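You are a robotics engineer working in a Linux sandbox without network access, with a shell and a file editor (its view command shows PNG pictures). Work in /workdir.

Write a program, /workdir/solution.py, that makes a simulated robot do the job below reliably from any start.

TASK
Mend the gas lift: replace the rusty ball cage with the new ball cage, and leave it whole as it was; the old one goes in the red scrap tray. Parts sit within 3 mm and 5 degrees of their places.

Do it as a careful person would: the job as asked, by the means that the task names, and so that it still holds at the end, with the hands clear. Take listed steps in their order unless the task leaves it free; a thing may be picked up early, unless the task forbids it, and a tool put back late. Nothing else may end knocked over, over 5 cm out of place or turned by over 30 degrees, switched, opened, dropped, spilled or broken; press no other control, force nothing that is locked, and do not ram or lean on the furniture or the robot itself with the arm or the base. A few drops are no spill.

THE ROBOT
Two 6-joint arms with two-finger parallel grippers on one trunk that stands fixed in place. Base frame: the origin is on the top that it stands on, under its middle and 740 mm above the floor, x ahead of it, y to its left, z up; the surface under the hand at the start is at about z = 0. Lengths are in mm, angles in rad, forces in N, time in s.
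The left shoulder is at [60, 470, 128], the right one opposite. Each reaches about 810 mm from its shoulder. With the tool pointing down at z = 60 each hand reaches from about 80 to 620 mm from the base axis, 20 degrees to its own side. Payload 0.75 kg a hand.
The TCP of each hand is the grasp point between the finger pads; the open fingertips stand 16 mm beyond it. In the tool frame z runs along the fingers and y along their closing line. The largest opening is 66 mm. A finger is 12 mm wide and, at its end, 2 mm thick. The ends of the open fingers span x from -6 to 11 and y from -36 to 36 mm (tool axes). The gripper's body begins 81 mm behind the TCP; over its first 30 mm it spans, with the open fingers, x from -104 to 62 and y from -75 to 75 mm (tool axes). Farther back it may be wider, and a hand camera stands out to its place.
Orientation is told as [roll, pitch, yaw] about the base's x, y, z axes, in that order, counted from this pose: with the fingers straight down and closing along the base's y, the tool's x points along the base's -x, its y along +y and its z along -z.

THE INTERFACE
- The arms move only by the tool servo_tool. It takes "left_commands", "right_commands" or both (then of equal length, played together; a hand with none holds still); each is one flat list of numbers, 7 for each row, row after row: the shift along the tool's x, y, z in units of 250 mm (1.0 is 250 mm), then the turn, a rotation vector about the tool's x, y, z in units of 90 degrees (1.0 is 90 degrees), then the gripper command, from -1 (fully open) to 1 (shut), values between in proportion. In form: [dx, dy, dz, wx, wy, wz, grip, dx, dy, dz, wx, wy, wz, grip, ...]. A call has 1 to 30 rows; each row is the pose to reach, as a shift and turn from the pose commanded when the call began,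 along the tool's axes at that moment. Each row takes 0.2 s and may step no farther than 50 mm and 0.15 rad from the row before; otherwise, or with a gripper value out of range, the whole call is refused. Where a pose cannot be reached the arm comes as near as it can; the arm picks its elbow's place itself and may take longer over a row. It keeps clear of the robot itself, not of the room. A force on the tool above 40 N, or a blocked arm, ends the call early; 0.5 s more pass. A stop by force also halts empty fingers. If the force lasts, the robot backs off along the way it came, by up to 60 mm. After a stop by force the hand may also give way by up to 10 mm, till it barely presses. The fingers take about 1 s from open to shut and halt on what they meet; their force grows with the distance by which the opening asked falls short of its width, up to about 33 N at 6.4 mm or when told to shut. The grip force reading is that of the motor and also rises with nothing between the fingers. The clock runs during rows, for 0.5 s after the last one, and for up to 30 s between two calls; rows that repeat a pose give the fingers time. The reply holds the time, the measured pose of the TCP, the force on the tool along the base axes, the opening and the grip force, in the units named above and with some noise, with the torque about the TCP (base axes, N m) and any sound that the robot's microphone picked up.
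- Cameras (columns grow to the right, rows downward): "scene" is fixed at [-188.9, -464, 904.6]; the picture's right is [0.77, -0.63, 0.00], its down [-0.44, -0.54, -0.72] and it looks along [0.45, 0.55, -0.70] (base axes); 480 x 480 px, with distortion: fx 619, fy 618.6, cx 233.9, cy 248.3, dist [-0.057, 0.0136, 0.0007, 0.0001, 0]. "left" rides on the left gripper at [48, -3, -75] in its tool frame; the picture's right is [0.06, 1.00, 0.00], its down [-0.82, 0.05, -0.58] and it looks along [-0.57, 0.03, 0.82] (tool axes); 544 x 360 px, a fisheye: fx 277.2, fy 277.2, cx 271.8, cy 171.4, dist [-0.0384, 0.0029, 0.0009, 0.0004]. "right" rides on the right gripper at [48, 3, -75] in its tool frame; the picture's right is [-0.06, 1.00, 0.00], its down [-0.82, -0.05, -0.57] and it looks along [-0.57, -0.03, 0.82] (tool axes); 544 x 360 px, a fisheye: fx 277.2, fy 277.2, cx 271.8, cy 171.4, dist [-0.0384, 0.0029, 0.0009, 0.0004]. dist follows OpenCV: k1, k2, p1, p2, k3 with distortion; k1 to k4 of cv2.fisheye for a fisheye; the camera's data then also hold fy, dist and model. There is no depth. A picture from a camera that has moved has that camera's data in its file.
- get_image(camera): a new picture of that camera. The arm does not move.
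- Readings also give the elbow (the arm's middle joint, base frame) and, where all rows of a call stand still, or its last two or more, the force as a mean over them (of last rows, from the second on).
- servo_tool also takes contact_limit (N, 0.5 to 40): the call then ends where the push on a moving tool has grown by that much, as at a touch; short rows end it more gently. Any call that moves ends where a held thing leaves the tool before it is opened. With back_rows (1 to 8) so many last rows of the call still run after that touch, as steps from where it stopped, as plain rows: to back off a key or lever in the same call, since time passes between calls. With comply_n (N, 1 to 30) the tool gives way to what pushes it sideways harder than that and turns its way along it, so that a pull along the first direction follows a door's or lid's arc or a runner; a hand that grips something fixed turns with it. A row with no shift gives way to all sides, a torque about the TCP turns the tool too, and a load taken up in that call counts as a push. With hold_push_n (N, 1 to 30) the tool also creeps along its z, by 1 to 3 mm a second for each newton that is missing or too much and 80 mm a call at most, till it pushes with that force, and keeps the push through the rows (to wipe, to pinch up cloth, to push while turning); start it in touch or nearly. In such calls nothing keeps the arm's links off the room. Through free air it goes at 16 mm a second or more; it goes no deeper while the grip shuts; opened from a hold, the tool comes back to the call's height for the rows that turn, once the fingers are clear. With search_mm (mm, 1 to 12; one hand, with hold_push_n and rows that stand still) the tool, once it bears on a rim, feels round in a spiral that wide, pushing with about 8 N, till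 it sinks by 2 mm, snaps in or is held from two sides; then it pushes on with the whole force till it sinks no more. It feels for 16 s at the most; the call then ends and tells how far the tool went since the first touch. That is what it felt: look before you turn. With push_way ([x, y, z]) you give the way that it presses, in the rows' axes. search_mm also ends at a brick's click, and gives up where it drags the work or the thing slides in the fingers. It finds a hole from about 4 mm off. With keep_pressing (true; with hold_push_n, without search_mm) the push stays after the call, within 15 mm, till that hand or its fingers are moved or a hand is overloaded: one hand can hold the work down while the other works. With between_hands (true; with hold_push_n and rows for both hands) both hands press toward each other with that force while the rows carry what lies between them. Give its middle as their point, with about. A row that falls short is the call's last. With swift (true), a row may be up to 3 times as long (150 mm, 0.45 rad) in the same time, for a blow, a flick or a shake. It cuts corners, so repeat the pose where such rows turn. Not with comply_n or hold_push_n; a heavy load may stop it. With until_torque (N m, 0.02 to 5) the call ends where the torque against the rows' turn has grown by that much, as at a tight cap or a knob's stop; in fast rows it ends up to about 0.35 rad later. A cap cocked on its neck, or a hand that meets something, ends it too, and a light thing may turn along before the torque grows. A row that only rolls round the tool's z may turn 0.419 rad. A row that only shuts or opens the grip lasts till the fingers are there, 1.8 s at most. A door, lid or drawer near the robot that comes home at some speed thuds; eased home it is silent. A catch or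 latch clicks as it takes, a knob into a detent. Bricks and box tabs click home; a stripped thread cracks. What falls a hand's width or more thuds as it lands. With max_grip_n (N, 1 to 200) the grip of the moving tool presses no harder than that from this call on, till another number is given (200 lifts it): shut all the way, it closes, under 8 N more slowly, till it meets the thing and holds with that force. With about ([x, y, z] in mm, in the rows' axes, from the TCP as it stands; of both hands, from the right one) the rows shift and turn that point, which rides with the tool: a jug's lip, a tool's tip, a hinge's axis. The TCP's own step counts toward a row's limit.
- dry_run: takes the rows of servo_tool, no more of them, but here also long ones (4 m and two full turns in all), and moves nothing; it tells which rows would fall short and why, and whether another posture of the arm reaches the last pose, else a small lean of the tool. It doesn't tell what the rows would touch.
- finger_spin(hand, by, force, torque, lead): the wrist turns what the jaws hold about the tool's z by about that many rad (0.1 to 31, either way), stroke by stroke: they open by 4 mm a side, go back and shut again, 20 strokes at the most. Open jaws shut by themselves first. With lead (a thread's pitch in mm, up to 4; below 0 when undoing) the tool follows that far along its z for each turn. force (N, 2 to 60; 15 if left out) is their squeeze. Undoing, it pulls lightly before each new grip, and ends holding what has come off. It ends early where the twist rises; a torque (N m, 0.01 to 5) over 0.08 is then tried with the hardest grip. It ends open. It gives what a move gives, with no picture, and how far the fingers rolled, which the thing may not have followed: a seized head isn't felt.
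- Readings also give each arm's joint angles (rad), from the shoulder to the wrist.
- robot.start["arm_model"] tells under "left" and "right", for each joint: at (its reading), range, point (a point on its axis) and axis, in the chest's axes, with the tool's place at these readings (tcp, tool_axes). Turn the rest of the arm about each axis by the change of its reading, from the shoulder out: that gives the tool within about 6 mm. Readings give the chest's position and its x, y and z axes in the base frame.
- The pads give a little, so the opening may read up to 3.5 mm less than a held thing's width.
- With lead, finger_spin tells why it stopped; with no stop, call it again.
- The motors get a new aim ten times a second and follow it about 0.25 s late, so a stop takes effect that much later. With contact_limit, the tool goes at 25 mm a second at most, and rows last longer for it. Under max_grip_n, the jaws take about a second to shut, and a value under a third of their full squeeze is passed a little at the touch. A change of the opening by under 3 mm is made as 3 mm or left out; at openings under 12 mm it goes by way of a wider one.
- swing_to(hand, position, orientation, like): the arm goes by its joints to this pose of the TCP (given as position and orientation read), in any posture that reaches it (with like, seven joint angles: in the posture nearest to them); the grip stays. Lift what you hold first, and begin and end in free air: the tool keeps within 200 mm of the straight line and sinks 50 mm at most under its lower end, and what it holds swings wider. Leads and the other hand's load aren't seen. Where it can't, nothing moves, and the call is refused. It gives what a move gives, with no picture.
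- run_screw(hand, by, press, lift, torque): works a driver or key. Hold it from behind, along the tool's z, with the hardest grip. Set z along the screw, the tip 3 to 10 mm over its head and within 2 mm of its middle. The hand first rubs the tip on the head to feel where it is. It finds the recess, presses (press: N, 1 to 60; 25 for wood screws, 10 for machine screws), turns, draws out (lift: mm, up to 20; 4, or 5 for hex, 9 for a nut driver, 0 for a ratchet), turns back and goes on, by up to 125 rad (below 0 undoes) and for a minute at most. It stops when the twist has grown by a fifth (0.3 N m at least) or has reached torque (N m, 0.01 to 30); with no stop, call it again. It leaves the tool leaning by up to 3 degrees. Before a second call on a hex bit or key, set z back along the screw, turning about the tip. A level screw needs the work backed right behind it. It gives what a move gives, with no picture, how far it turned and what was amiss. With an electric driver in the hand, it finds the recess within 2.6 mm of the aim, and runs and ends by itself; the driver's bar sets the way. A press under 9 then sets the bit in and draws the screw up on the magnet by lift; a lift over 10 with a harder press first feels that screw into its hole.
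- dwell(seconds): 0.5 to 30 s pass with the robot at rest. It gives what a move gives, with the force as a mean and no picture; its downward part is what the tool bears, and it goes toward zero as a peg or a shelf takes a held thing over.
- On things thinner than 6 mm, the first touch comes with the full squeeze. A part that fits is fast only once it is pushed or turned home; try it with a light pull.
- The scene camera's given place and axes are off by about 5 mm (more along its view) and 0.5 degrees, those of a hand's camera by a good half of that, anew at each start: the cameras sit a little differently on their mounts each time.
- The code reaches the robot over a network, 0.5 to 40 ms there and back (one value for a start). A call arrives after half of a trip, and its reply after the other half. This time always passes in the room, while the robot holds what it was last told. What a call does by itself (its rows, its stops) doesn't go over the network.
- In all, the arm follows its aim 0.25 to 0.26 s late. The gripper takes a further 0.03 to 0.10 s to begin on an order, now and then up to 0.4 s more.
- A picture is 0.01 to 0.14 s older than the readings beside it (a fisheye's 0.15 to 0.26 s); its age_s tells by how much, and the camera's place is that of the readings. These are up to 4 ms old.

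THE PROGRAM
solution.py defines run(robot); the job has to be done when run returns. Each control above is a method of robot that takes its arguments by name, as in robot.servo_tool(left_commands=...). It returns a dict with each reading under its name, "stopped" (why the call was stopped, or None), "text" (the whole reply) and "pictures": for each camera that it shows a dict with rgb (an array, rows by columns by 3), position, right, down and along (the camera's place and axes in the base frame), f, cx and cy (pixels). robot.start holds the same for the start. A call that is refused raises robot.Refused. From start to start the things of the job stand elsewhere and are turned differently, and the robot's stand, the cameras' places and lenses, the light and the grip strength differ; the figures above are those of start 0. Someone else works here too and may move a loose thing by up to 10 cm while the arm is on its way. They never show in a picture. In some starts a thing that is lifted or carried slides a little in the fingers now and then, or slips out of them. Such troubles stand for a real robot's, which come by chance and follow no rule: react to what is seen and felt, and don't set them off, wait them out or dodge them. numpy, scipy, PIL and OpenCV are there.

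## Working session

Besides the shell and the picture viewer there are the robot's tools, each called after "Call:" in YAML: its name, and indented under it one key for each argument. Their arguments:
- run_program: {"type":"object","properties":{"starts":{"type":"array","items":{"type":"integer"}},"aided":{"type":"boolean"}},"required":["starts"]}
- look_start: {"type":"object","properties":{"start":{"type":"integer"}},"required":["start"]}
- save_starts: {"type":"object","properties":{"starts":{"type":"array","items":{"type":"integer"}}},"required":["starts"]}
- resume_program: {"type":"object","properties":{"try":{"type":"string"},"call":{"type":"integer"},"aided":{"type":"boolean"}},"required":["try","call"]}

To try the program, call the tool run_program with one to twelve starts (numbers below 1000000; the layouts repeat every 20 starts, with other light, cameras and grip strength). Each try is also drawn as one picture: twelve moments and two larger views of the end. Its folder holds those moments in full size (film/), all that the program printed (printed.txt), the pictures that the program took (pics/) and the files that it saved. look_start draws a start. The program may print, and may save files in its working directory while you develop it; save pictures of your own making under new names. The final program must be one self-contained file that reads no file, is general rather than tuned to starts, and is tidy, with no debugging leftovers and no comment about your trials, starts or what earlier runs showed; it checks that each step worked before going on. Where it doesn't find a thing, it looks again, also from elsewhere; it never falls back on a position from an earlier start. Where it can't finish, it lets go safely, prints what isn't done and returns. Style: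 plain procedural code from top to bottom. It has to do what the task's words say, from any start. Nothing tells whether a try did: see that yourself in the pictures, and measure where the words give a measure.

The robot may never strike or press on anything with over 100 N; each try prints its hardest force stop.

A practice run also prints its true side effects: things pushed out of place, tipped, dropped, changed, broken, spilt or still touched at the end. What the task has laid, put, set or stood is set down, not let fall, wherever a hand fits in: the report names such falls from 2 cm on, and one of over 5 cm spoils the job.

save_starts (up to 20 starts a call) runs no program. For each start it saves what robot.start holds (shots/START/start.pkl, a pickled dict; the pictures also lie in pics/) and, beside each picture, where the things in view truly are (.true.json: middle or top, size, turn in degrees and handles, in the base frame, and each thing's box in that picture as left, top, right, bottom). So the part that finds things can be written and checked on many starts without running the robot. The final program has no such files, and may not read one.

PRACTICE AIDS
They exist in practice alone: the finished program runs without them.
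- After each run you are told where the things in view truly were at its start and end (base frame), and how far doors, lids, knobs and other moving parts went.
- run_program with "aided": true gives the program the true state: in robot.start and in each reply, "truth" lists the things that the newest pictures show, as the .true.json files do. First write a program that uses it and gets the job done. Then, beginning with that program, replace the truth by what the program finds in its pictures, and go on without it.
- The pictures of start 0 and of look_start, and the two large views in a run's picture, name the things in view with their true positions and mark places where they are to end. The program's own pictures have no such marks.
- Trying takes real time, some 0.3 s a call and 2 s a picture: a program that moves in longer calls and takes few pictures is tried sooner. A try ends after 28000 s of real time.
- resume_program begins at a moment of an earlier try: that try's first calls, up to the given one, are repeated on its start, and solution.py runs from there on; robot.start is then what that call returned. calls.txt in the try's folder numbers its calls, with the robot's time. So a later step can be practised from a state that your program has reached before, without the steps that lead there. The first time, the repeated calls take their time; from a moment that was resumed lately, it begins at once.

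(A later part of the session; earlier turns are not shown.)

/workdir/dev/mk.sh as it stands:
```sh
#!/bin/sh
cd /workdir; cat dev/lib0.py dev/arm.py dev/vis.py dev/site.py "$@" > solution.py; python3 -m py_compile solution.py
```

Call:
run_program:
  starts: [173,174,177,179,170,161,168,2]
  aided: true

```text
start 173: the program ran to its end; ended at 345 s after 340 calls; force stops 0; side effects: lift column is still touched; picture: runs/062_start173/film.png
truly, at the start (base frame, mm): new ball cage middle [167.0, 12.0, 22.0], turned -90.0 degrees; outer column middle [287.0, -157.0, 153.0], turned -90.0 degrees; column end cap middle [287.0, -157.0, 243.0], turned -90.0 degrees; red scrap tray top [302.0, 75.0, 4.0], turned -108.0 degrees; arm pad middle [342.0, 378.0, 37.0], turned -90.0 degrees; pad plate middle [420.0, 378.0, 21.0], turned -90.0 degrees; armrest leaflet middle [566.0, 533.0, 133.0], turned -90.0 degrees; armrest column middle [367.0, 764.0, 105.0], turned -90.0 degrees; height trigger middle [227.0, 738.0, 31.0], turned -90.0 degrees; post collar middle [292.0, 778.0, 24.0], turned -90.0 degrees
truly, at the end (base frame, mm): rubber bumper middle [288.0, -157.0, 206.0], turned -92.0 degrees; bearing race middle [288.0, -157.0, 214.0], turned -92.0 degrees; new ball cage middle [167.0, 12.0, 22.0], turned -90.0 degrees; bearing race middle [287.0, -157.0, 224.0], turned -92.0 degrees; fibre washer middle [287.0, -157.0, 228.0], turned -92.0 degrees; outer column middle [313.0, -311.0, 349.0], turned -82.0 degrees; brass washer middle [267.0, -340.0, 2.0], turned -113.0 degrees; retaining clip middle [293.0, -396.0, 5.0], turned -129.0 degrees; column end cap middle [302.0, -472.0, 18.0], turned -142.0 degrees; rusty ball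 cage middle [287.0, -157.0, 219.0], turned -92.0 degrees; red scrap tray top [302.0, 75.0, 4.0], turned -108.0 degrees; arm pad middle [342.0, 378.0, 37.0], turned -90.0 degrees; pad plate middle [420.0, 378.0, 21.0], turned -90.0 degrees; armrest leaflet middle [566.0, 533.0, 133.0], turned -90.0 degrees; armrest column middle [367.0, 764.0, 105.0], turned -90.0 degrees; height trigger middle [227.0, 738.0, 31.0], turned -90.0 degrees
LIFT [(228.0, 0)] [[([286.0, -157.0, 194.0], 0)], [([286.0, -157.0, 249.0], 1)]] [1.2 0.9]
LIFT [(228.0, 0)] [[([288.0, -156.0, 195.0], 1)], [([288.0, -156.0, 250.0], 0)]] [1.3 1.0]
LIFT [(228.0, 0)] [[([288.0, -157.0, 194.0], 1)], [([287.0, -156.0, 249.0], 1)]] [1.1 1.1]

start 174: the program ran to its end; ended at 387 s after 384 calls; force stops 0; side effects: lift column is still touched; picture: runs/062_start174/film.png
truly, at the start (base frame, mm): new ball cage middle [167.0, 12.0, 22.0], turned -90.0 degrees; outer column middle [287.0, -157.0, 153.0], turned -90.0 degrees; column end cap middle [287.0, -157.0, 243.0], turned -90.0 degrees; red scrap tray top [316.0, 64.0, 4.0], turned -93.0 degrees; arm pad middle [342.0, 378.0, 37.0], turned -90.0 degrees; pad plate middle [420.0, 378.0, 21.0], turned -90.0 degrees; armrest leaflet middle [566.0, 533.0, 133.0], turned -90.0 degrees; armrest column middle [367.0, 764.0, 105.0], turned -90.0 degrees; height trigger middle [227.0, 738.0, 31.0], turned -90.0 degrees; post collar middle [292.0, 778.0, 24.0], turned -90.0 degrees
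truly, at the end (base frame, mm): rubber bumper middle [288.0, -157.0, 206.0], turned -91.0 degrees; bearing race middle [288.0, -157.0, 214.0], turned -91.0 degrees; new ball cage middle [167.0, 12.0, 22.0], turned -90.0 degrees; bearing race middle [288.0, -157.0, 224.0], turned -89.0 degrees; fibre washer middle [287.0, -157.0, 228.0], turned -89.0 degrees; outer column middle [311.0, -308.0, 349.0], turned -81.0 degrees; brass washer middle [271.0, -336.0, 2.0], turned -112.0 degrees; retaining clip middle [297.0, -392.0, 5.0], turned -129.0 degrees; rusty ball cage middle [288.0, -157.0, 219.0], turned -91.0 degrees; red scrap tray top [316.0, 64.0, 4.0], turned -93.0 degrees; arm pad middle [342.0, 378.0, 37.0], turned -90.0 degrees; pad plate middle [420.0, 378.0, 21.0], turned -90.0 degrees; armrest leaflet middle [566.0, 533.0, 133.0], turned -90.0 degrees; armrest column middle [367.0, 764.0, 105.0], turned -90.0 degrees; height trigger middle [227.0, 738.0, 31.0], turned -90.0 degrees; post collar middle [292.0, 778.0, 24.0], turned -90.0 degrees
LIFT [(228.0, 0)] [[([288.0, -157.0, 194.0], 1)], [([287.0, -157.0, 252.0], 1)]] [0.9 1.1]
LIFT [(228.0, 0)] [[([287.0, -158.0, 194.0], 0)], [([288.0, -158.0, 250.0], 1)]] [0.8 1.0]
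LIFT [(228.0, 0)] [[([288.0, -157.0, 193.0], 1)], [([289.0, -158.0, 246.0], 0)]] [0.9 1.2]

start 177: the program ran to its end; ended at 362 s after 357 calls; force stops 0; side effects: lift column is still touched; picture: runs/062_start177/film.png
truly, at the start (base frame, mm): new ball cage middle [167.0, 83.0, 22.0], turned -90.0 degrees; outer column middle [287.0, -87.0, 153.0], turned -90.0 degrees; column end cap middle [287.0, -86.0, 243.0], turned -90.0 degrees; red scrap tray top [288.0, 117.0, 4.0], turned -85.0 degrees; arm pad middle [342.0, 449.0, 37.0], turned -90.0 degrees; pad plate middle [420.0, 449.0, 21.0], turned -90.0 degrees; armrest leaflet middle [566.0, 604.0, 133.0], turned -90.0 degrees; armrest column middle [367.0, 835.0, 105.0], turned -90.0 degrees
truly, at the end (base frame, mm): rubber bumper middle [287.0, -86.0, 206.0], turned -86.0 degrees; bearing race middle [287.0, -86.0, 214.0], turned -79.0 degrees; new ball cage middle [167.0, 83.0, 22.0], turned -90.0 degrees; bearing race middle [287.0, -86.0, 224.0], turned -79.0 degrees; fibre washer middle [287.0, -86.0, 228.0], turned -80.0 degrees; outer column middle [320.0, -234.0, 354.0], turned -78.0 degrees; brass washer middle [272.0, -323.0, 2.0], turned -117.0 degrees; retaining clip middle [301.0, -380.0, 5.0], turned -133.0 degrees; rusty ball cage middle [287.0, -86.0, 219.0], turned -79.0 degrees; red scrap tray top [288.0, 117.0, 4.0], turned -85.0 degrees; arm pad middle [342.0, 449.0, 37.0], turned -90.0 degrees; pad plate middle [420.0, 449.0, 21.0], turned -90.0 degrees; armrest leaflet middle [566.0, 604.0, 133.0], turned -90.0 degrees; armrest column middle [367.0, 835.0, 105.0], turned -90.0 degrees
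LIFT [(228.0, 0)] [[([288.0, -87.0, 194.0], 0)], [([286.0, -87.0, 254.0], 3)]] [1.2 0.8]
LIFT [(228.0, 0)] [[([286.0, -87.0, 194.0], 1)], [([285.0, -88.0, 245.0], 1)]] [2.6 2.7]
LIFT [(228.0, 0)] [[([287.0, -86.0, 195.0], 0)], [([286.0, -86.0, 246.0], 0)]] [2.2 0.6]

start 179: the program ran to its end; ended at 195 s after 185 calls; force stops 0; side effects: lift column is still touched; picture: runs/062_start179/film.png
truly, at the start (base frame, mm): new ball cage middle [167.0, 83.0, 22.0], turned -90.0 degrees; outer column middle [287.0, -87.0, 153.0], turned -90.0 degrees; column end cap middle [287.0, -86.0, 243.0], turned -90.0 degrees; red scrap tray top [295.0, 57.0, 4.0], turned -67.0 degrees; arm pad middle [342.0, 449.0, 37.0], turned -90.0 degrees; pad plate middle [420.0, 449.0, 21.0], turned -90.0 degrees; armrest leaflet middle [566.0, 604.0, 133.0], turned -90.0 degrees; armrest column middle [367.0, 835.0, 105.0], turned -90.0 degrees
truly, at the end (base frame, mm): rubber bumper middle [288.0, -86.0, 206.0], turned -88.0 degrees; bearing race middle [288.0, -86.0, 214.0], turned -88.0 degrees; new ball cage middle [167.0, 83.0, 22.0], turned -90.0 degrees; bearing race middle [288.0, -87.0, 224.0], turned -87.0 degrees; outer column middle [324.0, -239.0, 349.0], turned -89.0 degrees; brass washer middle [270.0, -344.0, 2.0], turned -125.0 degrees; retaining clip middle [294.0, -401.0, 5.0], turned -137.0 degrees; column end cap middle [303.0, -479.0, 18.0], turned -149.0 degrees; rusty ball cage middle [288.0, -86.0, 219.0], turned -88.0 degrees; red scrap tray top [295.0, 57.0, 4.0], turned -67.0 degrees; arm pad middle [342.0, 449.0, 37.0], turned -90.0 degrees; pad plate middle [420.0, 449.0, 21.0], turned -90.0 degrees; armrest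 leaflet middle [566.0, 604.0, 133.0], turned -90.0 degrees; armrest column middle [367.0, 835.0, 105.0], turned -90.0 degrees
brass washer: the fingers did not shut squarely on it (7.8 mm); trying again
LIFT [] [[([287.0, -87.0, 195.0], 0)], [([287.0, -89.0, 249.0], 2)]] [1.3 1.8]

start 170: the program ran to its end; ended at 173 s after 160 calls; force stops 0; side effects: lift column is still touched; picture: runs/062_start170/film.png
truly, at the start (base frame, mm): new ball cage middle [167.0, 12.0, 22.0], turned -90.0 degrees; outer column middle [287.0, -157.0, 153.0], turned -90.0 degrees; column end cap middle [287.0, -157.0, 243.0], turned -90.0 degrees; red scrap tray top [304.0, 9.0, 4.0], turned -57.0 degrees; arm pad middle [342.0, 378.0, 37.0], turned -90.0 degrees; pad plate middle [420.0, 378.0, 21.0], turned -90.0 degrees; armrest leaflet middle [566.0, 533.0, 133.0], turned -90.0 degrees; armrest column middle [367.0, 764.0, 105.0], turned -90.0 degrees; height trigger middle [227.0, 738.0, 31.0], turned -90.0 degrees; post collar middle [292.0, 778.0, 24.0], turned -90.0 degrees
truly, at the end (base frame, mm): rubber bumper middle [287.0, -157.0, 206.0], turned -88.0 degrees; bearing race middle [287.0, -157.0, 214.0], turned -88.0 degrees; new ball cage middle [167.0, 12.0, 22.0], turned -90.0 degrees; bearing race middle [287.0, -157.0, 224.0], turned -88.0 degrees; outer column middle [313.0, -312.0, 351.0], turned -89.0 degrees; brass washer middle [276.0, -339.0, 2.0], turned -115.0 degrees; retaining clip middle [302.0, -395.0, 5.0], turned -133.0 degrees; rusty ball cage middle [287.0, -157.0, 219.0], turned -88.0 degrees; red scrap tray top [304.0, 9.0, 4.0], turned -57.0 degrees; arm pad middle [342.0, 378.0, 37.0], turned -90.0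 degrees; pad plate middle [420.0, 378.0, 21.0], turned -90.0 degrees; armrest leaflet middle [566.0, 533.0, 133.0], turned -90.0 degrees; armrest column middle [367.0, 764.0, 105.0], turned -90.0 degrees; height trigger middle [227.0, 738.0, 31.0], turned -90.0 degrees; post collar middle [292.0, 778.0, 24.0], turned -90.0 degrees
LIFT [] [[([287.0, -156.0, 196.0], 1)], [([287.0, -157.0, 253.0], 1)]] [0.8 1.1]

start 161: the program ran to its end; ended at 171 s after 159 calls; force stops 0; side effects: lift column is still touched; picture: runs/062_start161/film.png
truly, at the start (base frame, mm): new ball cage middle [238.0, 12.0, 22.0], turned -90.0 degrees; outer column middle [358.0, -157.0, 153.0], turned -90.0 degrees; column end cap middle [358.0, -157.0, 243.0], turned -90.0 degrees; red scrap tray top [366.0, -19.0, 4.0], turned -95.0 degrees; arm pad middle [413.0, 378.0, 37.0], turned -90.0 degrees; pad plate middle [491.0, 378.0, 21.0], turned -90.0 degrees; height trigger middle [298.0, 738.0, 31.0], turned -90.0 degrees; armrest column middle [438.0, 764.0, 105.0], turned -90.0 degrees; armrest leaflet middle [637.0, 533.0, 133.0], turned -90.0 degrees; post collar middle [363.0, 778.0, 24.0], turned -90.0 degrees
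truly, at the end (base frame, mm): rubber bumper middle [358.0, -157.0, 206.0], turned -90.0 degrees; bearing race middle [358.0, -157.0, 214.0], turned -90.0 degrees; new ball cage middle [238.0, 12.0, 22.0], turned -90.0 degrees; bearing race middle [358.0, -157.0, 224.0], turned -90.0 degrees; outer column middle [360.0, -313.0, 351.0], turned -89.0 degrees; brass washer middle [275.0, -333.0, 2.0], turned -102.0 degrees; retaining clip middle [298.0, -390.0, 5.0], turned -118.0 degrees; column end cap middle [310.0, -469.0, 18.0], turned -135.0 degrees; rusty ball cage middle [358.0, -157.0, 219.0], turned -90.0 degrees; red scrap tray top [366.0, -19.0, 4.0], turned -95.0 degrees; arm pad middle [413.0, 378.0, 37.0], turned -90.0 degrees; pad plate middle [491.0, 378.0, 21.0], turned -90.0 degrees; height trigger middle [298.0, 738.0, 31.0], turned -90.0 degrees; armrest column middle [438.0, 764.0, 105.0], turned -90.0 degrees; armrest leaflet middle [637.0, 533.0, 133.0], turned -90.0 degrees; post collar middle [363.0, 778.0, 24.0], turned -90.0 degrees
LIFT [] [[([358.0, -158.0, 196.0], 0)], [([358.0, -158.0, 248.0], 0)]] [1.0 1.0]

start 168: the program ran to its end; ended at 353 s after 340 calls; force stops 0; side effects: lift column is still touched; picture: runs/062_start168/film.png
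truly, at the start (base frame, mm): new ball cage middle [132.0, 47.0, 22.0], turned -90.0 degrees; outer column middle [252.0, -122.0, 153.0], turned -90.0 degrees; column end cap middle [252.0, -122.0, 243.0], turned -90.0 degrees; red scrap tray top [243.0, 89.0, 4.0], turned -78.0 degrees; arm pad middle [307.0, 413.0, 37.0], turned -90.0 degrees; pad plate middle [385.0, 413.0, 21.0], turned -90.0 degrees; armrest leaflet middle [531.0, 568.0, 133.0], turned -90.0 degrees; armrest column middle [332.0, 799.0, 105.0], turned -90.0 degrees; height trigger middle [192.0, 773.0, 31.0], turned -90.0 degrees
truly, at the end (base frame, mm): rubber bumper middle [252.0, -122.0, 206.0], turned -89.0 degrees; bearing race middle [252.0, -122.0, 214.0], turned -89.0 degrees; new ball cage middle [132.0, 47.0, 22.0], turned -90.0 degrees; bearing race middle [252.0, -122.0, 224.0], turned -88.0 degrees; fibre washer middle [252.0, -122.0, 228.0], turned -76.0 degrees; outer column middle [296.0, -269.0, 346.0], turned -88.0 degrees; brass washer middle [275.0, -339.0, 2.0], turned -126.0 degrees; rusty ball cage middle [252.0, -122.0, 219.0], turned -89.0 degrees; red scrap tray top [243.0, 89.0, 4.0], turned -78.0 degrees; arm pad middle [307.0, 413.0, 37.0], turned -90.0 degrees; pad plate middle [385.0, 413.0, 21.0], turned -90.0 degrees; armrest leaflet middle [531.0, 568.0, 133.0], turned -90.0 degrees; armrest column middle [332.0, 799.0, 105.0], turned -90.0 degrees; height trigger middle [192.0, 773.0, 31.0], turned -90.0 degrees
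LIFT [(228.0, 0)] [[([253.0, -121.0, 193.0], 1)], [([253.0, -121.0, 247.0], 0)]] [1.2 1.0]
LIFT [(228.0, 0)] [[([253.0, -120.0, 192.0], 2)], [([253.0, -121.0, 251.0], 1)]] [0.9 0.8]
LIFT [(228.0, 0)] [[([254.0, -120.0, 192.0], 2)], [([253.0, -121.0, 251.0], 0)]] [0.6 0.8]

start 2: the program ran to its end; ended at 168 s after 153 calls; force stops 0; side effects: lift column is still touched; picture: runs/062_start2/film.png
truly, at the start (base frame, mm): new ball cage middle [167.0, 83.0, 22.0], turned -90.0 degrees; outer column middle [287.0, -87.0, 153.0], turned -90.0 degrees; column end cap middle [287.0, -86.0, 243.0], turned -90.0 degrees; red scrap tray top [287.0, 102.0, 4.0], turned -59.0 degrees; arm pad middle [342.0, 449.0, 37.0], turned -90.0 degrees; pad plate middle [420.0, 449.0, 21.0], turned -90.0 degrees; armrest leaflet middle [566.0, 604.0, 133.0], turned -90.0 degrees; armrest column middle [367.0, 835.0, 105.0], turned -90.0 degrees
truly, at the end (base frame, mm): rubber bumper middle [288.0, -86.0, 206.0], turned -90.0 degrees; bearing race middle [288.0, -86.0, 214.0], turned -90.0 degrees; new ball cage middle [167.0, 83.0, 22.0], turned -90.0 degrees; bearing race middle [287.0, -86.0, 224.0], turned -90.0 degrees; outer column middle [325.0, -236.0, 345.0], turned -91.0 degrees; column end cap middle [304.0, -469.0, 18.0], turned -149.0 degrees; rusty ball cage middle [288.0, -86.0, 219.0], turned -90.0 degrees; red scrap tray top [287.0, 102.0, 4.0], turned -59.0 degrees; arm pad middle [342.0, 449.0, 37.0], turned -90.0 degrees; pad plate middle [420.0, 449.0, 21.0], turned -90.0 degrees; armrest leaflet middle [566.0, 604.0, 133.0], turned -90.0 degrees; armrest column middle [367.0, 835.0, 105.0], turned -90.0 degrees
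LIFT [] [[([288.0, -86.0, 196.0], 1)], [([288.0, -86.0, 249.0], 0)]] [0.9 0.9]
```

```bash
cd /workdir; ls; wc -l src/*.py; cat mk.sh; cat dev/x7.py
```

```text
__pycache__
dev
lg.sh
mk.sh
pics
runs
shots
solution.py
src
src_v1
src_v10
src_v11
src_v12
src_v2
src_v3
src_v4
src_v5
src_v6
src_v7
src_v8
src_v9_capright
start0
v
  261 src/a_base.py
  182 src/b_vision.py
  151 src/c_find.py
  198 src/d_move.py
   89 src/dev.py
  566 src/e_job.py
 1447 total
#!/bin/bash
# mk.sh [resume tuple] [experiment.py] -> dev build ; mk.sh final -> clean build
cd /workdir
cat src/a_base.py src/b_vision.py src/c_find.py src/d_move.py src/e_job.py > solution.py
if [ "$1" != final ]; then cat src/dev.py >> solution.py; echo "RESUME = ${1:-None}" >> solution.py; [ -n "$2" ] && cat $2 >> solution.py; fi
python3 -c "import ast;ast.parse(open('solution.py').read())"; wc -l solution.py
def truth_col(arm):
    look(arm); return [(t['centre'], t['tilt']) for t in D.truth if t['name'] == 'outer column']
def lift_column(arm, site, part, R):
    point = part.foot + 33 * part.axis
    slide(arm, part.foot, at_height(place_of(arm, part.foot), 118), R)
    ease(arm)
    ref = place_of(arm, point); out = [truth_col(arm)]
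    slide(arm, point, at_height(ref, 193), R)
    misses = []
    while place_of(arm, point)[2] < 243:
        miss = ref - place_of(arm, point); misses.append(miss[:2])
        check_moved(arm, nudge(arm, point, at_height(.7 * miss, 3.5)))
        if len(misses) == 4: out.append(truth_col(arm))
    LOG('MISSES', np.array(misses).T)
    slide(arm, part.foot, at_height(place_of(arm, part.foot), ROD_TOP + 14), R)
    return out, np.abs(misses[3:]).max(0)
def fresh(robot):
    arm = make_arm(robot, 'right')
    parts = {name: make_part(name) for name in PARTS}
    site = SimpleNamespace(parts=parts, stack=[parts[name] for name in ['rusty cage'] + COVERING[::-1]], centre=None, offset=arm.offset, touch=None)
    find_lift(arm, site)
    for name in COVERING[:3]: carry(arm, site, parts[name], park)
    part = parts['column']
    for k in range(3):
        hover(arm, site, part)
        height, excess = feel_top(arm, site, part)
        foot = at_height(site.centre, height - part.top + part.seat); az = bearing(arm, foot)
        R = tool_axes(az, part.dip)
        rise(arm, 30)
        slide(arm, part.point, at_height(foot, ROD_TOP + 20), R)
        grasp(arm, part, foot, UP, R)
        out = lift_column(arm, site, part, R)
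        site.stack.remove(part)
        measure_load(arm, look(arm))
        above = at_height(site.centre, ROD_TOP + 22)
        must_travel(arm, site, part.foot, above - 110 * (level(az) + level(az + 90)), R)
        pic = look_at_lift(arm, site)
        there = [(t['centre'][2], t['tilt']) for t in D.truth if t['name'] == 'fibre washer']
        print('LIFT', there, *out)
        if there != [(228, 0)] or k == 2: break
        measure_load(arm, pic)
        slide(arm, part.foot, above + 30 * UP, upright(arm, R))
        measure_load(arm, look(arm))
        lower_onto_lift(arm, site, upright(arm, R))
        if arm.held: break
        site.stack.append(part)
        slide(arm, TIP, at_height(place_of(arm, TIP), ROD_TOP + 14))
```

```bash
cd /workdir; cat src/a_base.py; cat src/d_move.py
```

```text
"""Replaces the rusty ball cage of the gas lift with the new one, using the right arm and its camera.

Lengths are in mm, in the base frame. A part's foot is the middle of its underside."""
from itertools import islice
from types import SimpleNamespace

import cv2
import numpy as np
from scipy.spatial.transform import Rotation

UP = np.array([0., 0., 1.])

# The arm: its girth, its six moving joints, how far friction lets each trail its aim, how far each gives to the arm's
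# weight per mm of lever, and how far each may be misread.
ELBOW_RADIUS, LINK_RADIUS = 58., 35.
JOINTS = [0, 1, 3, 4, 5, 6]
FINE_JOINTS = [0, 2, 4]
PLAY = np.array([3., 17.5, 7., 5., 4.5, 4.]) / 1000
GIVE, BALANCED_LEVER = np.array([0, 7.5e-5, 1.7e-5, 0, 0, 0]), 220
FRICTION = 6.
MISREADING = np.radians([1.5, .5, .8, 3.5, 1.3, 3.])
DRIFT = np.radians([.25, .25, .3, .4, .4, .4])

# The hand, in tool axes: the middle of the fingertips, a finger's outline and edges, and balls that cover the hand.
HOME_AXES = np.diag([-1., 1., -1.])
FULL_OPENING = 66.
TIP = np.array([2.5, 0., 16.])
FINGER_OUTLINE = np.array([[8.5, -.8, 16], [8.5, 3, 16], [17, 24, -28], [26, 8, -34], [26, 40, -40], [0, 90, -70],
                           [-30, 60, -70], [-33, 6, -65], [-3, -.8, 16]])
FINGER_EDGES = np.array([[[6.7, 0, 16], [-1.7, 0, 16]], [[-2.4, 0, 15], [-19.4, 4.75, -30]],
                         [[7.4, 1.85, 16], [13.4, 16.7, -16]]])
BODY_BALLS = np.array([[x, y, -101, 20] for x in np.linspace(-88, 46, 5) for y in np.linspace(-59, 59, 5)])
FINGER_BALLS = [(0, 6, 12), (22, 6, 14), (40, -25, 22), (45, -60, 25)]
CAMERA_BALLS = [[48, 0, -75, 25]]

# The bench: the robot's trunk (x, y, radius, top), the TCP's height for crossing, and poses to look from (distance and
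# azimuth from the shoulder, dip). Counted from the lift: the walls behind it and to its right, and about where the
# leaning leaflet has its near corner, with the edges that meet there.
TRUNK = [[0, 0, 55, 45], [0, 0, 30, 2000]]
CRUISE = 292.
LOOKOUTS = [(435, 58, 90), (430, 38, 90), (340, 70, 60), (400, 78, 90), (330, 58, 90), (330, 30, 90), (330, 80, 105),
            (300, 50, 105), (260, 25, 105), (220, 5, 105), (400, 8, 90), (330, 30, 60)]
BACK_WALL, SIDE_WALL = 363, -490
LEAFLET_CORNER, LEAFLET_EDGES = np.array([145, -22, 0]), np.array([[0, 300, 0], [137, 0, 265]])
PEG_SEAT = 19
TRAY_SIZE, TRAY_FLOOR, TRAY_RIM = np.array([130, 90]), 4, 20
TRAY_DIPS = [90, 75, 60, 45]
TRAY_RED = np.array([.61, .205, .185]), .125

# Ways up to the height for crossing, plainest first: the angle off the line to the shoulder, the distance to gain from
# the shoulder where the hand is near it, and the hand's turn where it is far.
DETOURS = [(skew, outward, swivel) for outward, swivel in ((260, 0), (330, -40), (400, 40))
           for skew in (0, 20, -20, 40, -40, 60, -60)]

# The lift: its plate, and the profiles (radius, height) of its clamp and of what stays on it.
PLATE_TOP = 8
PLATE = np.array([[x * 56, y * 60.6, PLATE_TOP] for x, y in ((1, 1), (-1, 1), (-1, -1), (1, -1))])
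CLAMP = [(36, 9), (36, 60)]
ROD_TOP = 249.5
ROD = [(4, 216), (4, ROD_TOP - 1), (3, ROD_TOP)]
CORE = [[(14, 60), (14, 148)], [(5, 150), (5, 196)], [(11, 200), (11, 212)], [(13, 212), (13, 216)], ROD]

# The loose parts: heights of foot and top on the lift, diameter, profile inside the bevels, radius of the hole, height
# of the fingertips' hold, and tint. The grey ones are told apart by their brightness against the table's.
GREY = (.32, .33, .35)
PARTS = {
    'cap': (225, 260, 54, [(27, 0), (27, 27.7), (23.1, 35)], 0, 12, GREY),
    'clip': (238, 248, 22, [(10.4, .4), (10.4, 9.6)], 4.3, 2, (.505, .39, .105)),
    'brass washer': (233, 237, 28, [(13.8, .2), (13.8, 3.8)], 4.6, .3, (.445, .38, .175)),
    'column': (73, 233, 50, [(25, 0), (25, 115), (23.1, 159.5)], 4.6, 105, GREY),
    'fibre washer': (226, 229.5, 24, [(11.9, .1), (11.9, 3.4)], 4.6, 1.6, (.565, .23, .205)),
    'race': (222, 226, 26, [(12.8, .2), (12.8, 3.8)], 4.6, .4, GREY),
    'rusty cage': (216, 222, 24, [(11.6, .7), (11.6, 5.3)], 4.6, 2, (.47, .305, .225)),
    'new cage': (216, 222, 24, [(11.6, .7), (11.6, 5.3)], 4.6, 2, GREY),
}
SHADES = {'new cage': (1.4, 4), 'race': (0, 1.4), 'cap': (.9, 3), 'column': (0, .95)}
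COVERING = ['cap', 'clip', 'brass washer', 'column', 'fibre washer', 'race']
IN_THE_WAY = {'column': 100, 'cap': 62}
PUSH_FITS = ('clip', 'cap')

# Where the column has little room: its foot's height before and after, and the height of the point to keep on the axis.
COLUMN_NARROWS = [(241, 220, 0), (161, 143, 0), (102, 66, 105)]


class Trouble(Exception):
    """The job cannot go on."""


class Missed(Exception):
    """A part is not where, or not held as, it should be; the step is worth another try."""


class Slipped(Missed):
    """The held part has left the fingers."""


# ---------------------------------------------------------------- geometry

def unit(v):
    return np.asarray(v, float) / np.linalg.norm(v)


def turn(vector):
    return cv2.Rodrigues(np.asarray(vector, float))[0]


def turn_of(R):
    return Rotation.from_matrix(R).as_rotvec()


def at_height(p, z):
    return np.array([p[0], p[1], z], float)


def level(azimuth):
    return np.array([np.cos(np.radians(azimuth)), np.sin(np.radians(azimuth)), 0.])


def azimuth_of(v):
    return np.degrees(np.arctan2(v[1], v[0]))


def tool_axes(azimuth, dip=90.):
    """The fingers point toward the azimuth and dip below level (degrees); they close on a level line."""
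    z = level(azimuth) * np.cos(np.radians(dip)) - UP * np.sin(np.radians(dip))
    y = level(azimuth + 90)
    return np.column_stack([np.cross(y, z), y, z])


# ---------------------------------------------------------------- the arm

def make_arm(robot, hand):
    model, chest = robot.start['arm_model'][hand], np.array(robot.start['chest position'], float)
    arm = SimpleNamespace(
        robot=robot, hand=hand, zero=np.array(model['at'])[JOINTS], limits=np.array(model['range'])[JOINTS],
        points=np.array(model['point'])[JOINTS] + chest, axes=[unit(model['axis'][j]) for j in JOINTS],
        tcp=np.array(model['tcp']) + chest, tool=Rotation.from_matrix(np.array(model['tool_axes']).T).as_matrix(),
        offset=np.zeros(6), sag=np.zeros(6), way=np.zeros(6), grip=-1., held=None, snapped=False)
    take_reading(arm, robot.start)
    arm.motor, arm.home = arm.q, (arm.p, arm.R)
    camera = robot.start['pictures'][hand]
    arm.eye = arm.R.T @ (camera['position'] - arm.p)
    arm.lens = turn(turn_of(arm.R.T @ np.column_stack([camera['right'], camera['down'], camera['along']])))
    return arm


def forward(arm, q):
    """Place and axes of the TCP, the Jacobian, and the joints' places."""
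    R, shift, points, axes = np.eye(3), np.zeros(3), [], []
    for point, axis, angle in zip(arm.points, arm.axes, q - arm.zero):
        points.append(R @ point + shift)
        axes.append(R @ axis)
        Q = turn(axis * angle)
        shift, R = shift + R @ (point - Q @ point), R @ Q
    p, points, axes = R @ arm.tcp + shift, np.array(points), np.array(axes)
    return p, R @ arm.tool, np.vstack([np.cross(axes, p - points).T, axes.T]), points


def inverse(arm, p, R, q):
    """Motor angles that truly put the TCP there, or None."""
    weight = np.array([1, 1, 1, 200, 200, 200.])
    for _ in range(40):
        p1, R1, J, _ = forward(arm, q + arm.offset)
        miss, J = np.r_[p - p1, turn_of(R @ R1.T)] * weight, J * weight[:, None]
        if np.abs(miss).max() < .02:
            return q
        change = np.linalg.solve(J.T @ J + 25 * np.eye(6), J.T @ miss)
        q = np.clip(q + change * min(1, .3 / np.abs(change).max()), arm.limits[:, 0] + .05, arm.limits[:, 1] - .05)
    return None


def take_reading(arm, reply):
    """Fuses the read pose and joint angles into one set of motor angles."""
    def read(name):
        return np.array(reply[f'{arm.hand}_{name}'], float)
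    q = read('joint angles')[JOINTS]
    p, R, J, _ = forward(arm, q)
    read_axes = Rotation.from_euler('xyz', read('orientation')).as_matrix() @ HOME_AXES
    weight = 1 / np.array([.08, .08, .08, .002, .002, .002])
    miss, J = np.r_[read('position') - p, turn_of(read_axes @ R.T)] * weight, J * weight[:, None]
    arm.q = q + np.linalg.solve(J.T @ J + np.eye(6) / .0012 ** 2, J.T @ miss)
    arm.reply, arm.force, arm.width = reply, read('ft_force'), float(read('gripper_width'))
    arm.snapped |= 'snap' in reply['text']
    set_offset(arm, arm.offset)


def set_offset(arm, offset):
    """The offset is what the true joint angles have beyond the read ones."""
    arm.offset = offset
    arm.p, arm.R, arm.J, _ = forward(arm, arm.q + offset)


def short_steps(arm, start, end):
    """Motor angles that lead from start to end in steps that a row can take."""
    (p0, R0), (p1, R1) = forward(arm, start)[:2], forward(arm, end)[:2]
    if np.linalg.norm(p1 - p0) < 45 and np.linalg.norm(turn_of(R0.T @ R1)) < .135:
        return [end]
    return short_steps(arm, start, (start + end) / 2) + short_steps(arm, (start + end) / 2, end)


def drive(arm, aims):
    """Plays motor aims as rows. Tells whether they all ran."""
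    rows = [row for start, end in zip([arm.motor] + aims, aims) for row in short_steps(arm, start, end)]
    for first in range(0, len(rows), 30):
        (p0, R0), numbers = forward(arm, arm.motor)[:2], []
        for arm.motor in rows[first:first + 30]:
            p, R = forward(arm, arm.motor)[:2]
            numbers += [*(R0.T @ (p - p0) / 250), *(turn_of(R0.T @ R) / (np.pi / 2)), arm.grip]
        take_reading(arm, arm.robot.servo_tool(**{f'{arm.hand}_commands': [float(x) for x in numbers]}))
        if arm.reply['stopped'] or 'approached as far' in arm.reply['text']:
            arm.motor, arm.way = arm.q, np.zeros(6)
            return False
    return True


def centred(arm, q):
    """The motor aims that leave each joint at these angles in the middle of its play."""
    return q + arm.sag + GIVE * (forward(arm, q)[2][2] + BALANCED_LEVER)


def follow(arm, path):
    """Moves along motor angles, leading each joint by its play, and learns how the joints sag."""
    start = arm.q
    ways = np.clip(np.diff([start] + path, axis=0) / .0005, -1, 1)
    aims = [centred(arm, q) + PLAY * way for q, way in zip(path, ways)]
    taut = ways[-1] * np.isin(range(6), FINE_JOINTS)
    first, last = centred(arm, start) + .8 * PLAY * ways[0], centred(arm, path[-1]) + PLAY * taut
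    if not drive(arm, [first, *aims, aims[-1], last]):
        return False
    arm.way = taut
    arm.sag = np.clip(arm.sag + np.where((arm.q - start) * ways[-1] > .01, .4, .15) * (path[-1] - arm.q), -.04, .04)
    return True


def nudge(arm, point, shift):
    """Shifts a point of the tool a little, by the three joints with the least play."""
    J = (arm.J[:3] + np.cross(arm.J[3:].T, arm.R @ point).T)[:, FINE_JOINTS]
    angles = np.zeros(6)
    angles[FINE_JOINTS] = np.linalg.lstsq(J, shift, rcond=.12)[0]
    angles[FINE_JOINTS] *= np.abs(angles[FINE_JOINTS]) * np.linalg.norm(J, axis=0) > .1
    way = np.where(angles == 0, arm.way, np.sign(angles))
    aim, arm.way = arm.motor + angles + .8 * PLAY * (way - arm.way), way
    return drive(arm, [aim])


def set_grip(arm, opening):
    arm.grip = 1 - 2 * min(opening, FULL_OPENING) / FULL_OPENING
    drive(arm, [arm.motor] * 2)


def place_of(arm, point):
    return arm.p + arm.R @ point


def bearing(arm, p):
    """The azimuth of a place as seen from the shoulder."""
    return azimuth_of(p - arm.points[0])


def around_shoulder(arm, distance, azimuth, z):
    return at_height(arm.points[0] + distance * level(azimuth), z)


# ---------------------------------------------------------------- moving about

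def obstacles(site):
    """Rows of x, y, radius and top for the upright things that the arm must keep clear of."""
    rows = list(TRUNK)
    if site.centre is not None:
        rows += [[*site.centre[:2], 48, 62], [*site.centre[:2], 14, ROD_TOP]]
        rows += [[*site.centre[:2], part.radius, part.top] for part in site.stack]
    rows += [[*part.place[:2], part.radius, part.place[2] + part.height]
             for part in site.parts.values() if part.place is not None]
    return np.array(rows, float)


def wall_gap(site, X):
    """How far points are in front of the walls and the leaflet."""
    corner, axes = site.leaflet
    leaflet, X = np.linalg.norm(((X - corner) @ axes * [1, -1]).clip(0), axis=-1), X - site.centre
    return np.min([BACK_WALL - X[..., 0], X[..., 1] - SIDE_WALL, leaflet], axis=0)


def hold_height(part):
    """How far above its foot the held part is gripped."""
    return (part.point - part.foot) @ part.axis


def clearance(arm, site, q, with_fingers, spare=np.full(3, np.inf)):
    """The least gap between the room and the forearm and hand, with or without the fingers and their load.

    What stands at or right beside the spare place does not count."""
    p, R, _, joints = forward(arm, q + arm.offset)
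    closed = (FULL_OPENING - arm.width) / 2
    fingers = [[0, side * max(y - closed, 0), z, r] for side in (-1, 1) for y, z, r in FINGER_BALLS]
    hand = [BODY_BALLS, fingers, CAMERA_BALLS] if with_fingers else [BODY_BALLS]
    if with_fingers and arm.held:
        part = arm.held
        heights = np.arange(.8 * part.radius, part.height + 15, 20)
        hand.append([[*(part.foot + part.axis * z), part.radius] for z in heights])
    hand = np.concatenate(hand)
    links = np.r_[np.linspace(joints[2], joints[4], 12), np.linspace(joints[4], p - 110 * R[:, 2], 3)]
    X = np.r_[p + hand[:, :3] @ R.T, links]
    radii = np.r_[hand[:, 3], ELBOW_RADIUS, np.full(len(links) - 1, LINK_RADIUS)]
    things = obstacles(site)
    things = things[np.linalg.norm(things[:, :2] - spare[:2], axis=1) > things[:, 2] + 8]
    beside = np.linalg.norm(X[:, None, :2] - things[:, :2], axis=2) - things[:, 2]
    gaps = np.hypot(beside.clip(0), (X[:, 2:] - things[:, 3]).clip(0)).min(1)
    if site.centre is not None:
        gaps = np.minimum(gaps, wall_gap(site, X))
    return (gaps - radii).min()


def straight(arm, q, p, R, stride=30.):
    """Motor angles along the straight line from q to a pose, or None. Poses with a straight wrist are skipped."""
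    p0, R0 = forward(arm, q + arm.offset)[:2]
    swing = turn_of(R0.T @ R)
    count, path = 1 + int(max(np.linalg.norm(p - p0) / stride, np.linalg.norm(swing) / .09)), []
    for k in range(1, count + 1):
        step = inverse(arm, p0 + (p - p0) * k / count, R0 @ turn(swing * k / count), q)
        if k < count and (abs(q[4]) < .45 if step is None else abs(step[4]) < .15):
            continue
        if step is None or abs(step[3]) > 2.3:
            return None
        q = step
        path.append(q)
    return path


def reaching(arm, p, R):
    """Motor angles for a pose in the arm's usual posture, or None."""
    return inverse(arm, p, R, np.r_[np.radians(bearing(arm, p)), .3, 1.2, 0, 1.5, 0])


def ladder(arm, p, R, skew, outward, swivel):
    """Corners that lead from a pose to the height for crossing: straight up, and on inward where that is out of reach.

    Close to the shoulder they lead outward, or the elbow would swing back too far."""
    cruise, inward = CRUISE + (hold_height(arm.held) if arm.held else 0), -level(bearing(arm, p) + skew)
    if np.linalg.norm((p - arm.points[0])[:2]) < outward - 20 and p[2] < cruise - 60:
        return [(around_shoulder(arm, outward, bearing(arm, p) + skew, cruise), R)]
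    upward = [at_height(p, z) for z in np.arange(cruise, p[2], -30.)]
    slanted = [at_height(p + inward * distance, cruise) for distance in range(20, 300, 20)]
    corners = []
    for choices, axes in ((upward, R), (slanted, turn(np.radians(swivel) * UP) @ R)):
        if p[2] < cruise and not any(corner[2] == cruise for corner, _ in corners):
            corners += islice(((c, axes) for c in choices if reaching(arm, c + 8 * UP, axes) is not None), 1)
    return corners


def route(arm, site, p, R):
    """Motor angles along a clear way to a pose, or None: direct if it is short, else up, across and down."""
    best = min(5, clearance(arm, site, arm.q, False) - 1), None
    for way in [None] * int(np.linalg.norm((p - arm.p)[:2]) < 160) + DETOURS:
        corners = ladder(arm, arm.p, arm.R, *way) + ladder(arm, p, R, *way)[::-1] if way else []
        path, gap = [arm.q], np.inf
        for corner in corners + [(p, R)]:
            sideways = np.linalg.norm((corner[0] - forward(arm, path[-1] + arm.offset)[0])[:2]) > 6
            leg = straight(arm, path[-1], *corner)
            if leg is None:
                break
            path, gap = path + leg, min(gap, *(clearance(arm, site, q, sideways) for q in leg))
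        else:
            if gap > 15:
                return path[1:]
            if gap > best[0]:
                best = gap, path[1:]
    return best[1]


def check_moved(arm, done):
    part = arm.held
    if part and arm.width < part.width - 6:
        arm.held, part.place = None, at_height(place_of(arm, part.foot), 0)
        raise Slipped('it slipped out of the fingers')
    if not done:
        raise Missed('the arm was stopped on its way')


def travel(arm, site, point, target, R):
    """Brings a point of the tool to the target, clear of everything. Tells whether there was a way."""
    path = route(arm, site, target - R @ point, R)
    if path:
        check_moved(arm, follow(arm, path))
    return bool(path)


def must_travel(arm, site, point, target, R):
    if not travel(arm, site, point, target, R):
        raise Trouble(f'there is no clear way to {np.round(target)}')


def slide(arm, point, target, R=None, stride=12.):
    """Brings a point of the tool straight to the target, where the way is known to be clear."""
    R = arm.R if R is None else R
    path = straight(arm, arm.q, target - R @ point, R, stride)
    if path is None:
        raise Trouble(f'{np.round(target)} is out of reach')
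    check_moved(arm, follow(arm, path))


def rise(arm, height):
    slide(arm, TIP, place_of(arm, TIP) + height * UP)


def descend(arm, point, target, press=6., step=2.2):
    """Lowers a point of the tool to the target in short steps, steering it sideways on the way.

    Tells whether it came to bear on something, or snapped in, first. Friction shows in the force, so what counts is
    the force's rise together with the way that the tool owes its commands."""
    free, owed, arm.snapped = [max(arm.force[2], FRICTION)], 0., False
    while True:
        miss, before = target - place_of(arm, point), arm.p[2]
        if miss[2] > -.5:
            return False
        left = max(-miss[2] - min(owed, 1.5), .6)
        down = left / max(round(left / step), 1)
        check_moved(arm, nudge(arm, point, at_height(.7 * miss, -down)))
        sunk = before - arm.p[2]
        owed, push = max(owed + down - sunk, 0), arm.force[2] - max(free[-5:])
        if arm.snapped or sunk < .6 * down and push + owed / 2 > press:
            return True
        if sunk > .6 * down and push < 2:
            free, owed = free + [arm.force[2]], min(owed, 1)


def ease(arm):
    """Takes the push off the tool without lifting it."""
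    arm.way = np.zeros(6)
    drive(arm, [np.where(np.isin(range(6), FINE_JOINTS), centred(arm, arm.q), arm.motor)])


def workable_axes(arm, site, target, dips, headroom, swivels):
    """The orientations in which the fingertips reach a place with room to spare, plainest first."""
    found = []
    for dip in dips:
        for swivel in swivels:
            R = tool_axes(bearing(arm, target) + swivel, dip)
            postures = [reaching(arm, target + z * UP - R @ TIP, R) for z in (0, -12, headroom / 2, headroom)]
            if all(q is not None for q in postures):
                gap = min(clearance(arm, site, q, False) for q in postures)
                overlap = max(-clearance(arm, site, postures[0], True, target), 0)
                if gap > 8 and overlap < 12:
                    found.append((4 * overlap + abs(swivel) / 8 + 2 * abs(dip - dips[0]) - min(gap, 30), R))
    return [R for _, R in sorted(found, key=lambda choice: choice[0])]


def choose_axes(arm, site, target, dips, headroom=120, swivels=range(-100, 101, 20)):
    return next(iter(workable_axes(arm, site, target, dips, headroom, swivels)), None)


def approach(arm, site, part, spot, dip):
    """Brings the fingers above a loose part, tilted where something stands close by. Gives the tool's axes, or None."""
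    for tilts, swivel in (([0, 15, -15, -30], 100), ([0, 15, -15, 30, -30, -40], 160)):
        dips, swivels = dip + np.array(tilts), range(-swivel, swivel + 1, 20)
        for R in workable_axes(arm, site, spot + part.hold * UP, dips, 70, swivels)[:4]:
            if travel(arm, site, part.point, spot + (part.height + 30) * UP, R):
                return R
    return None
```

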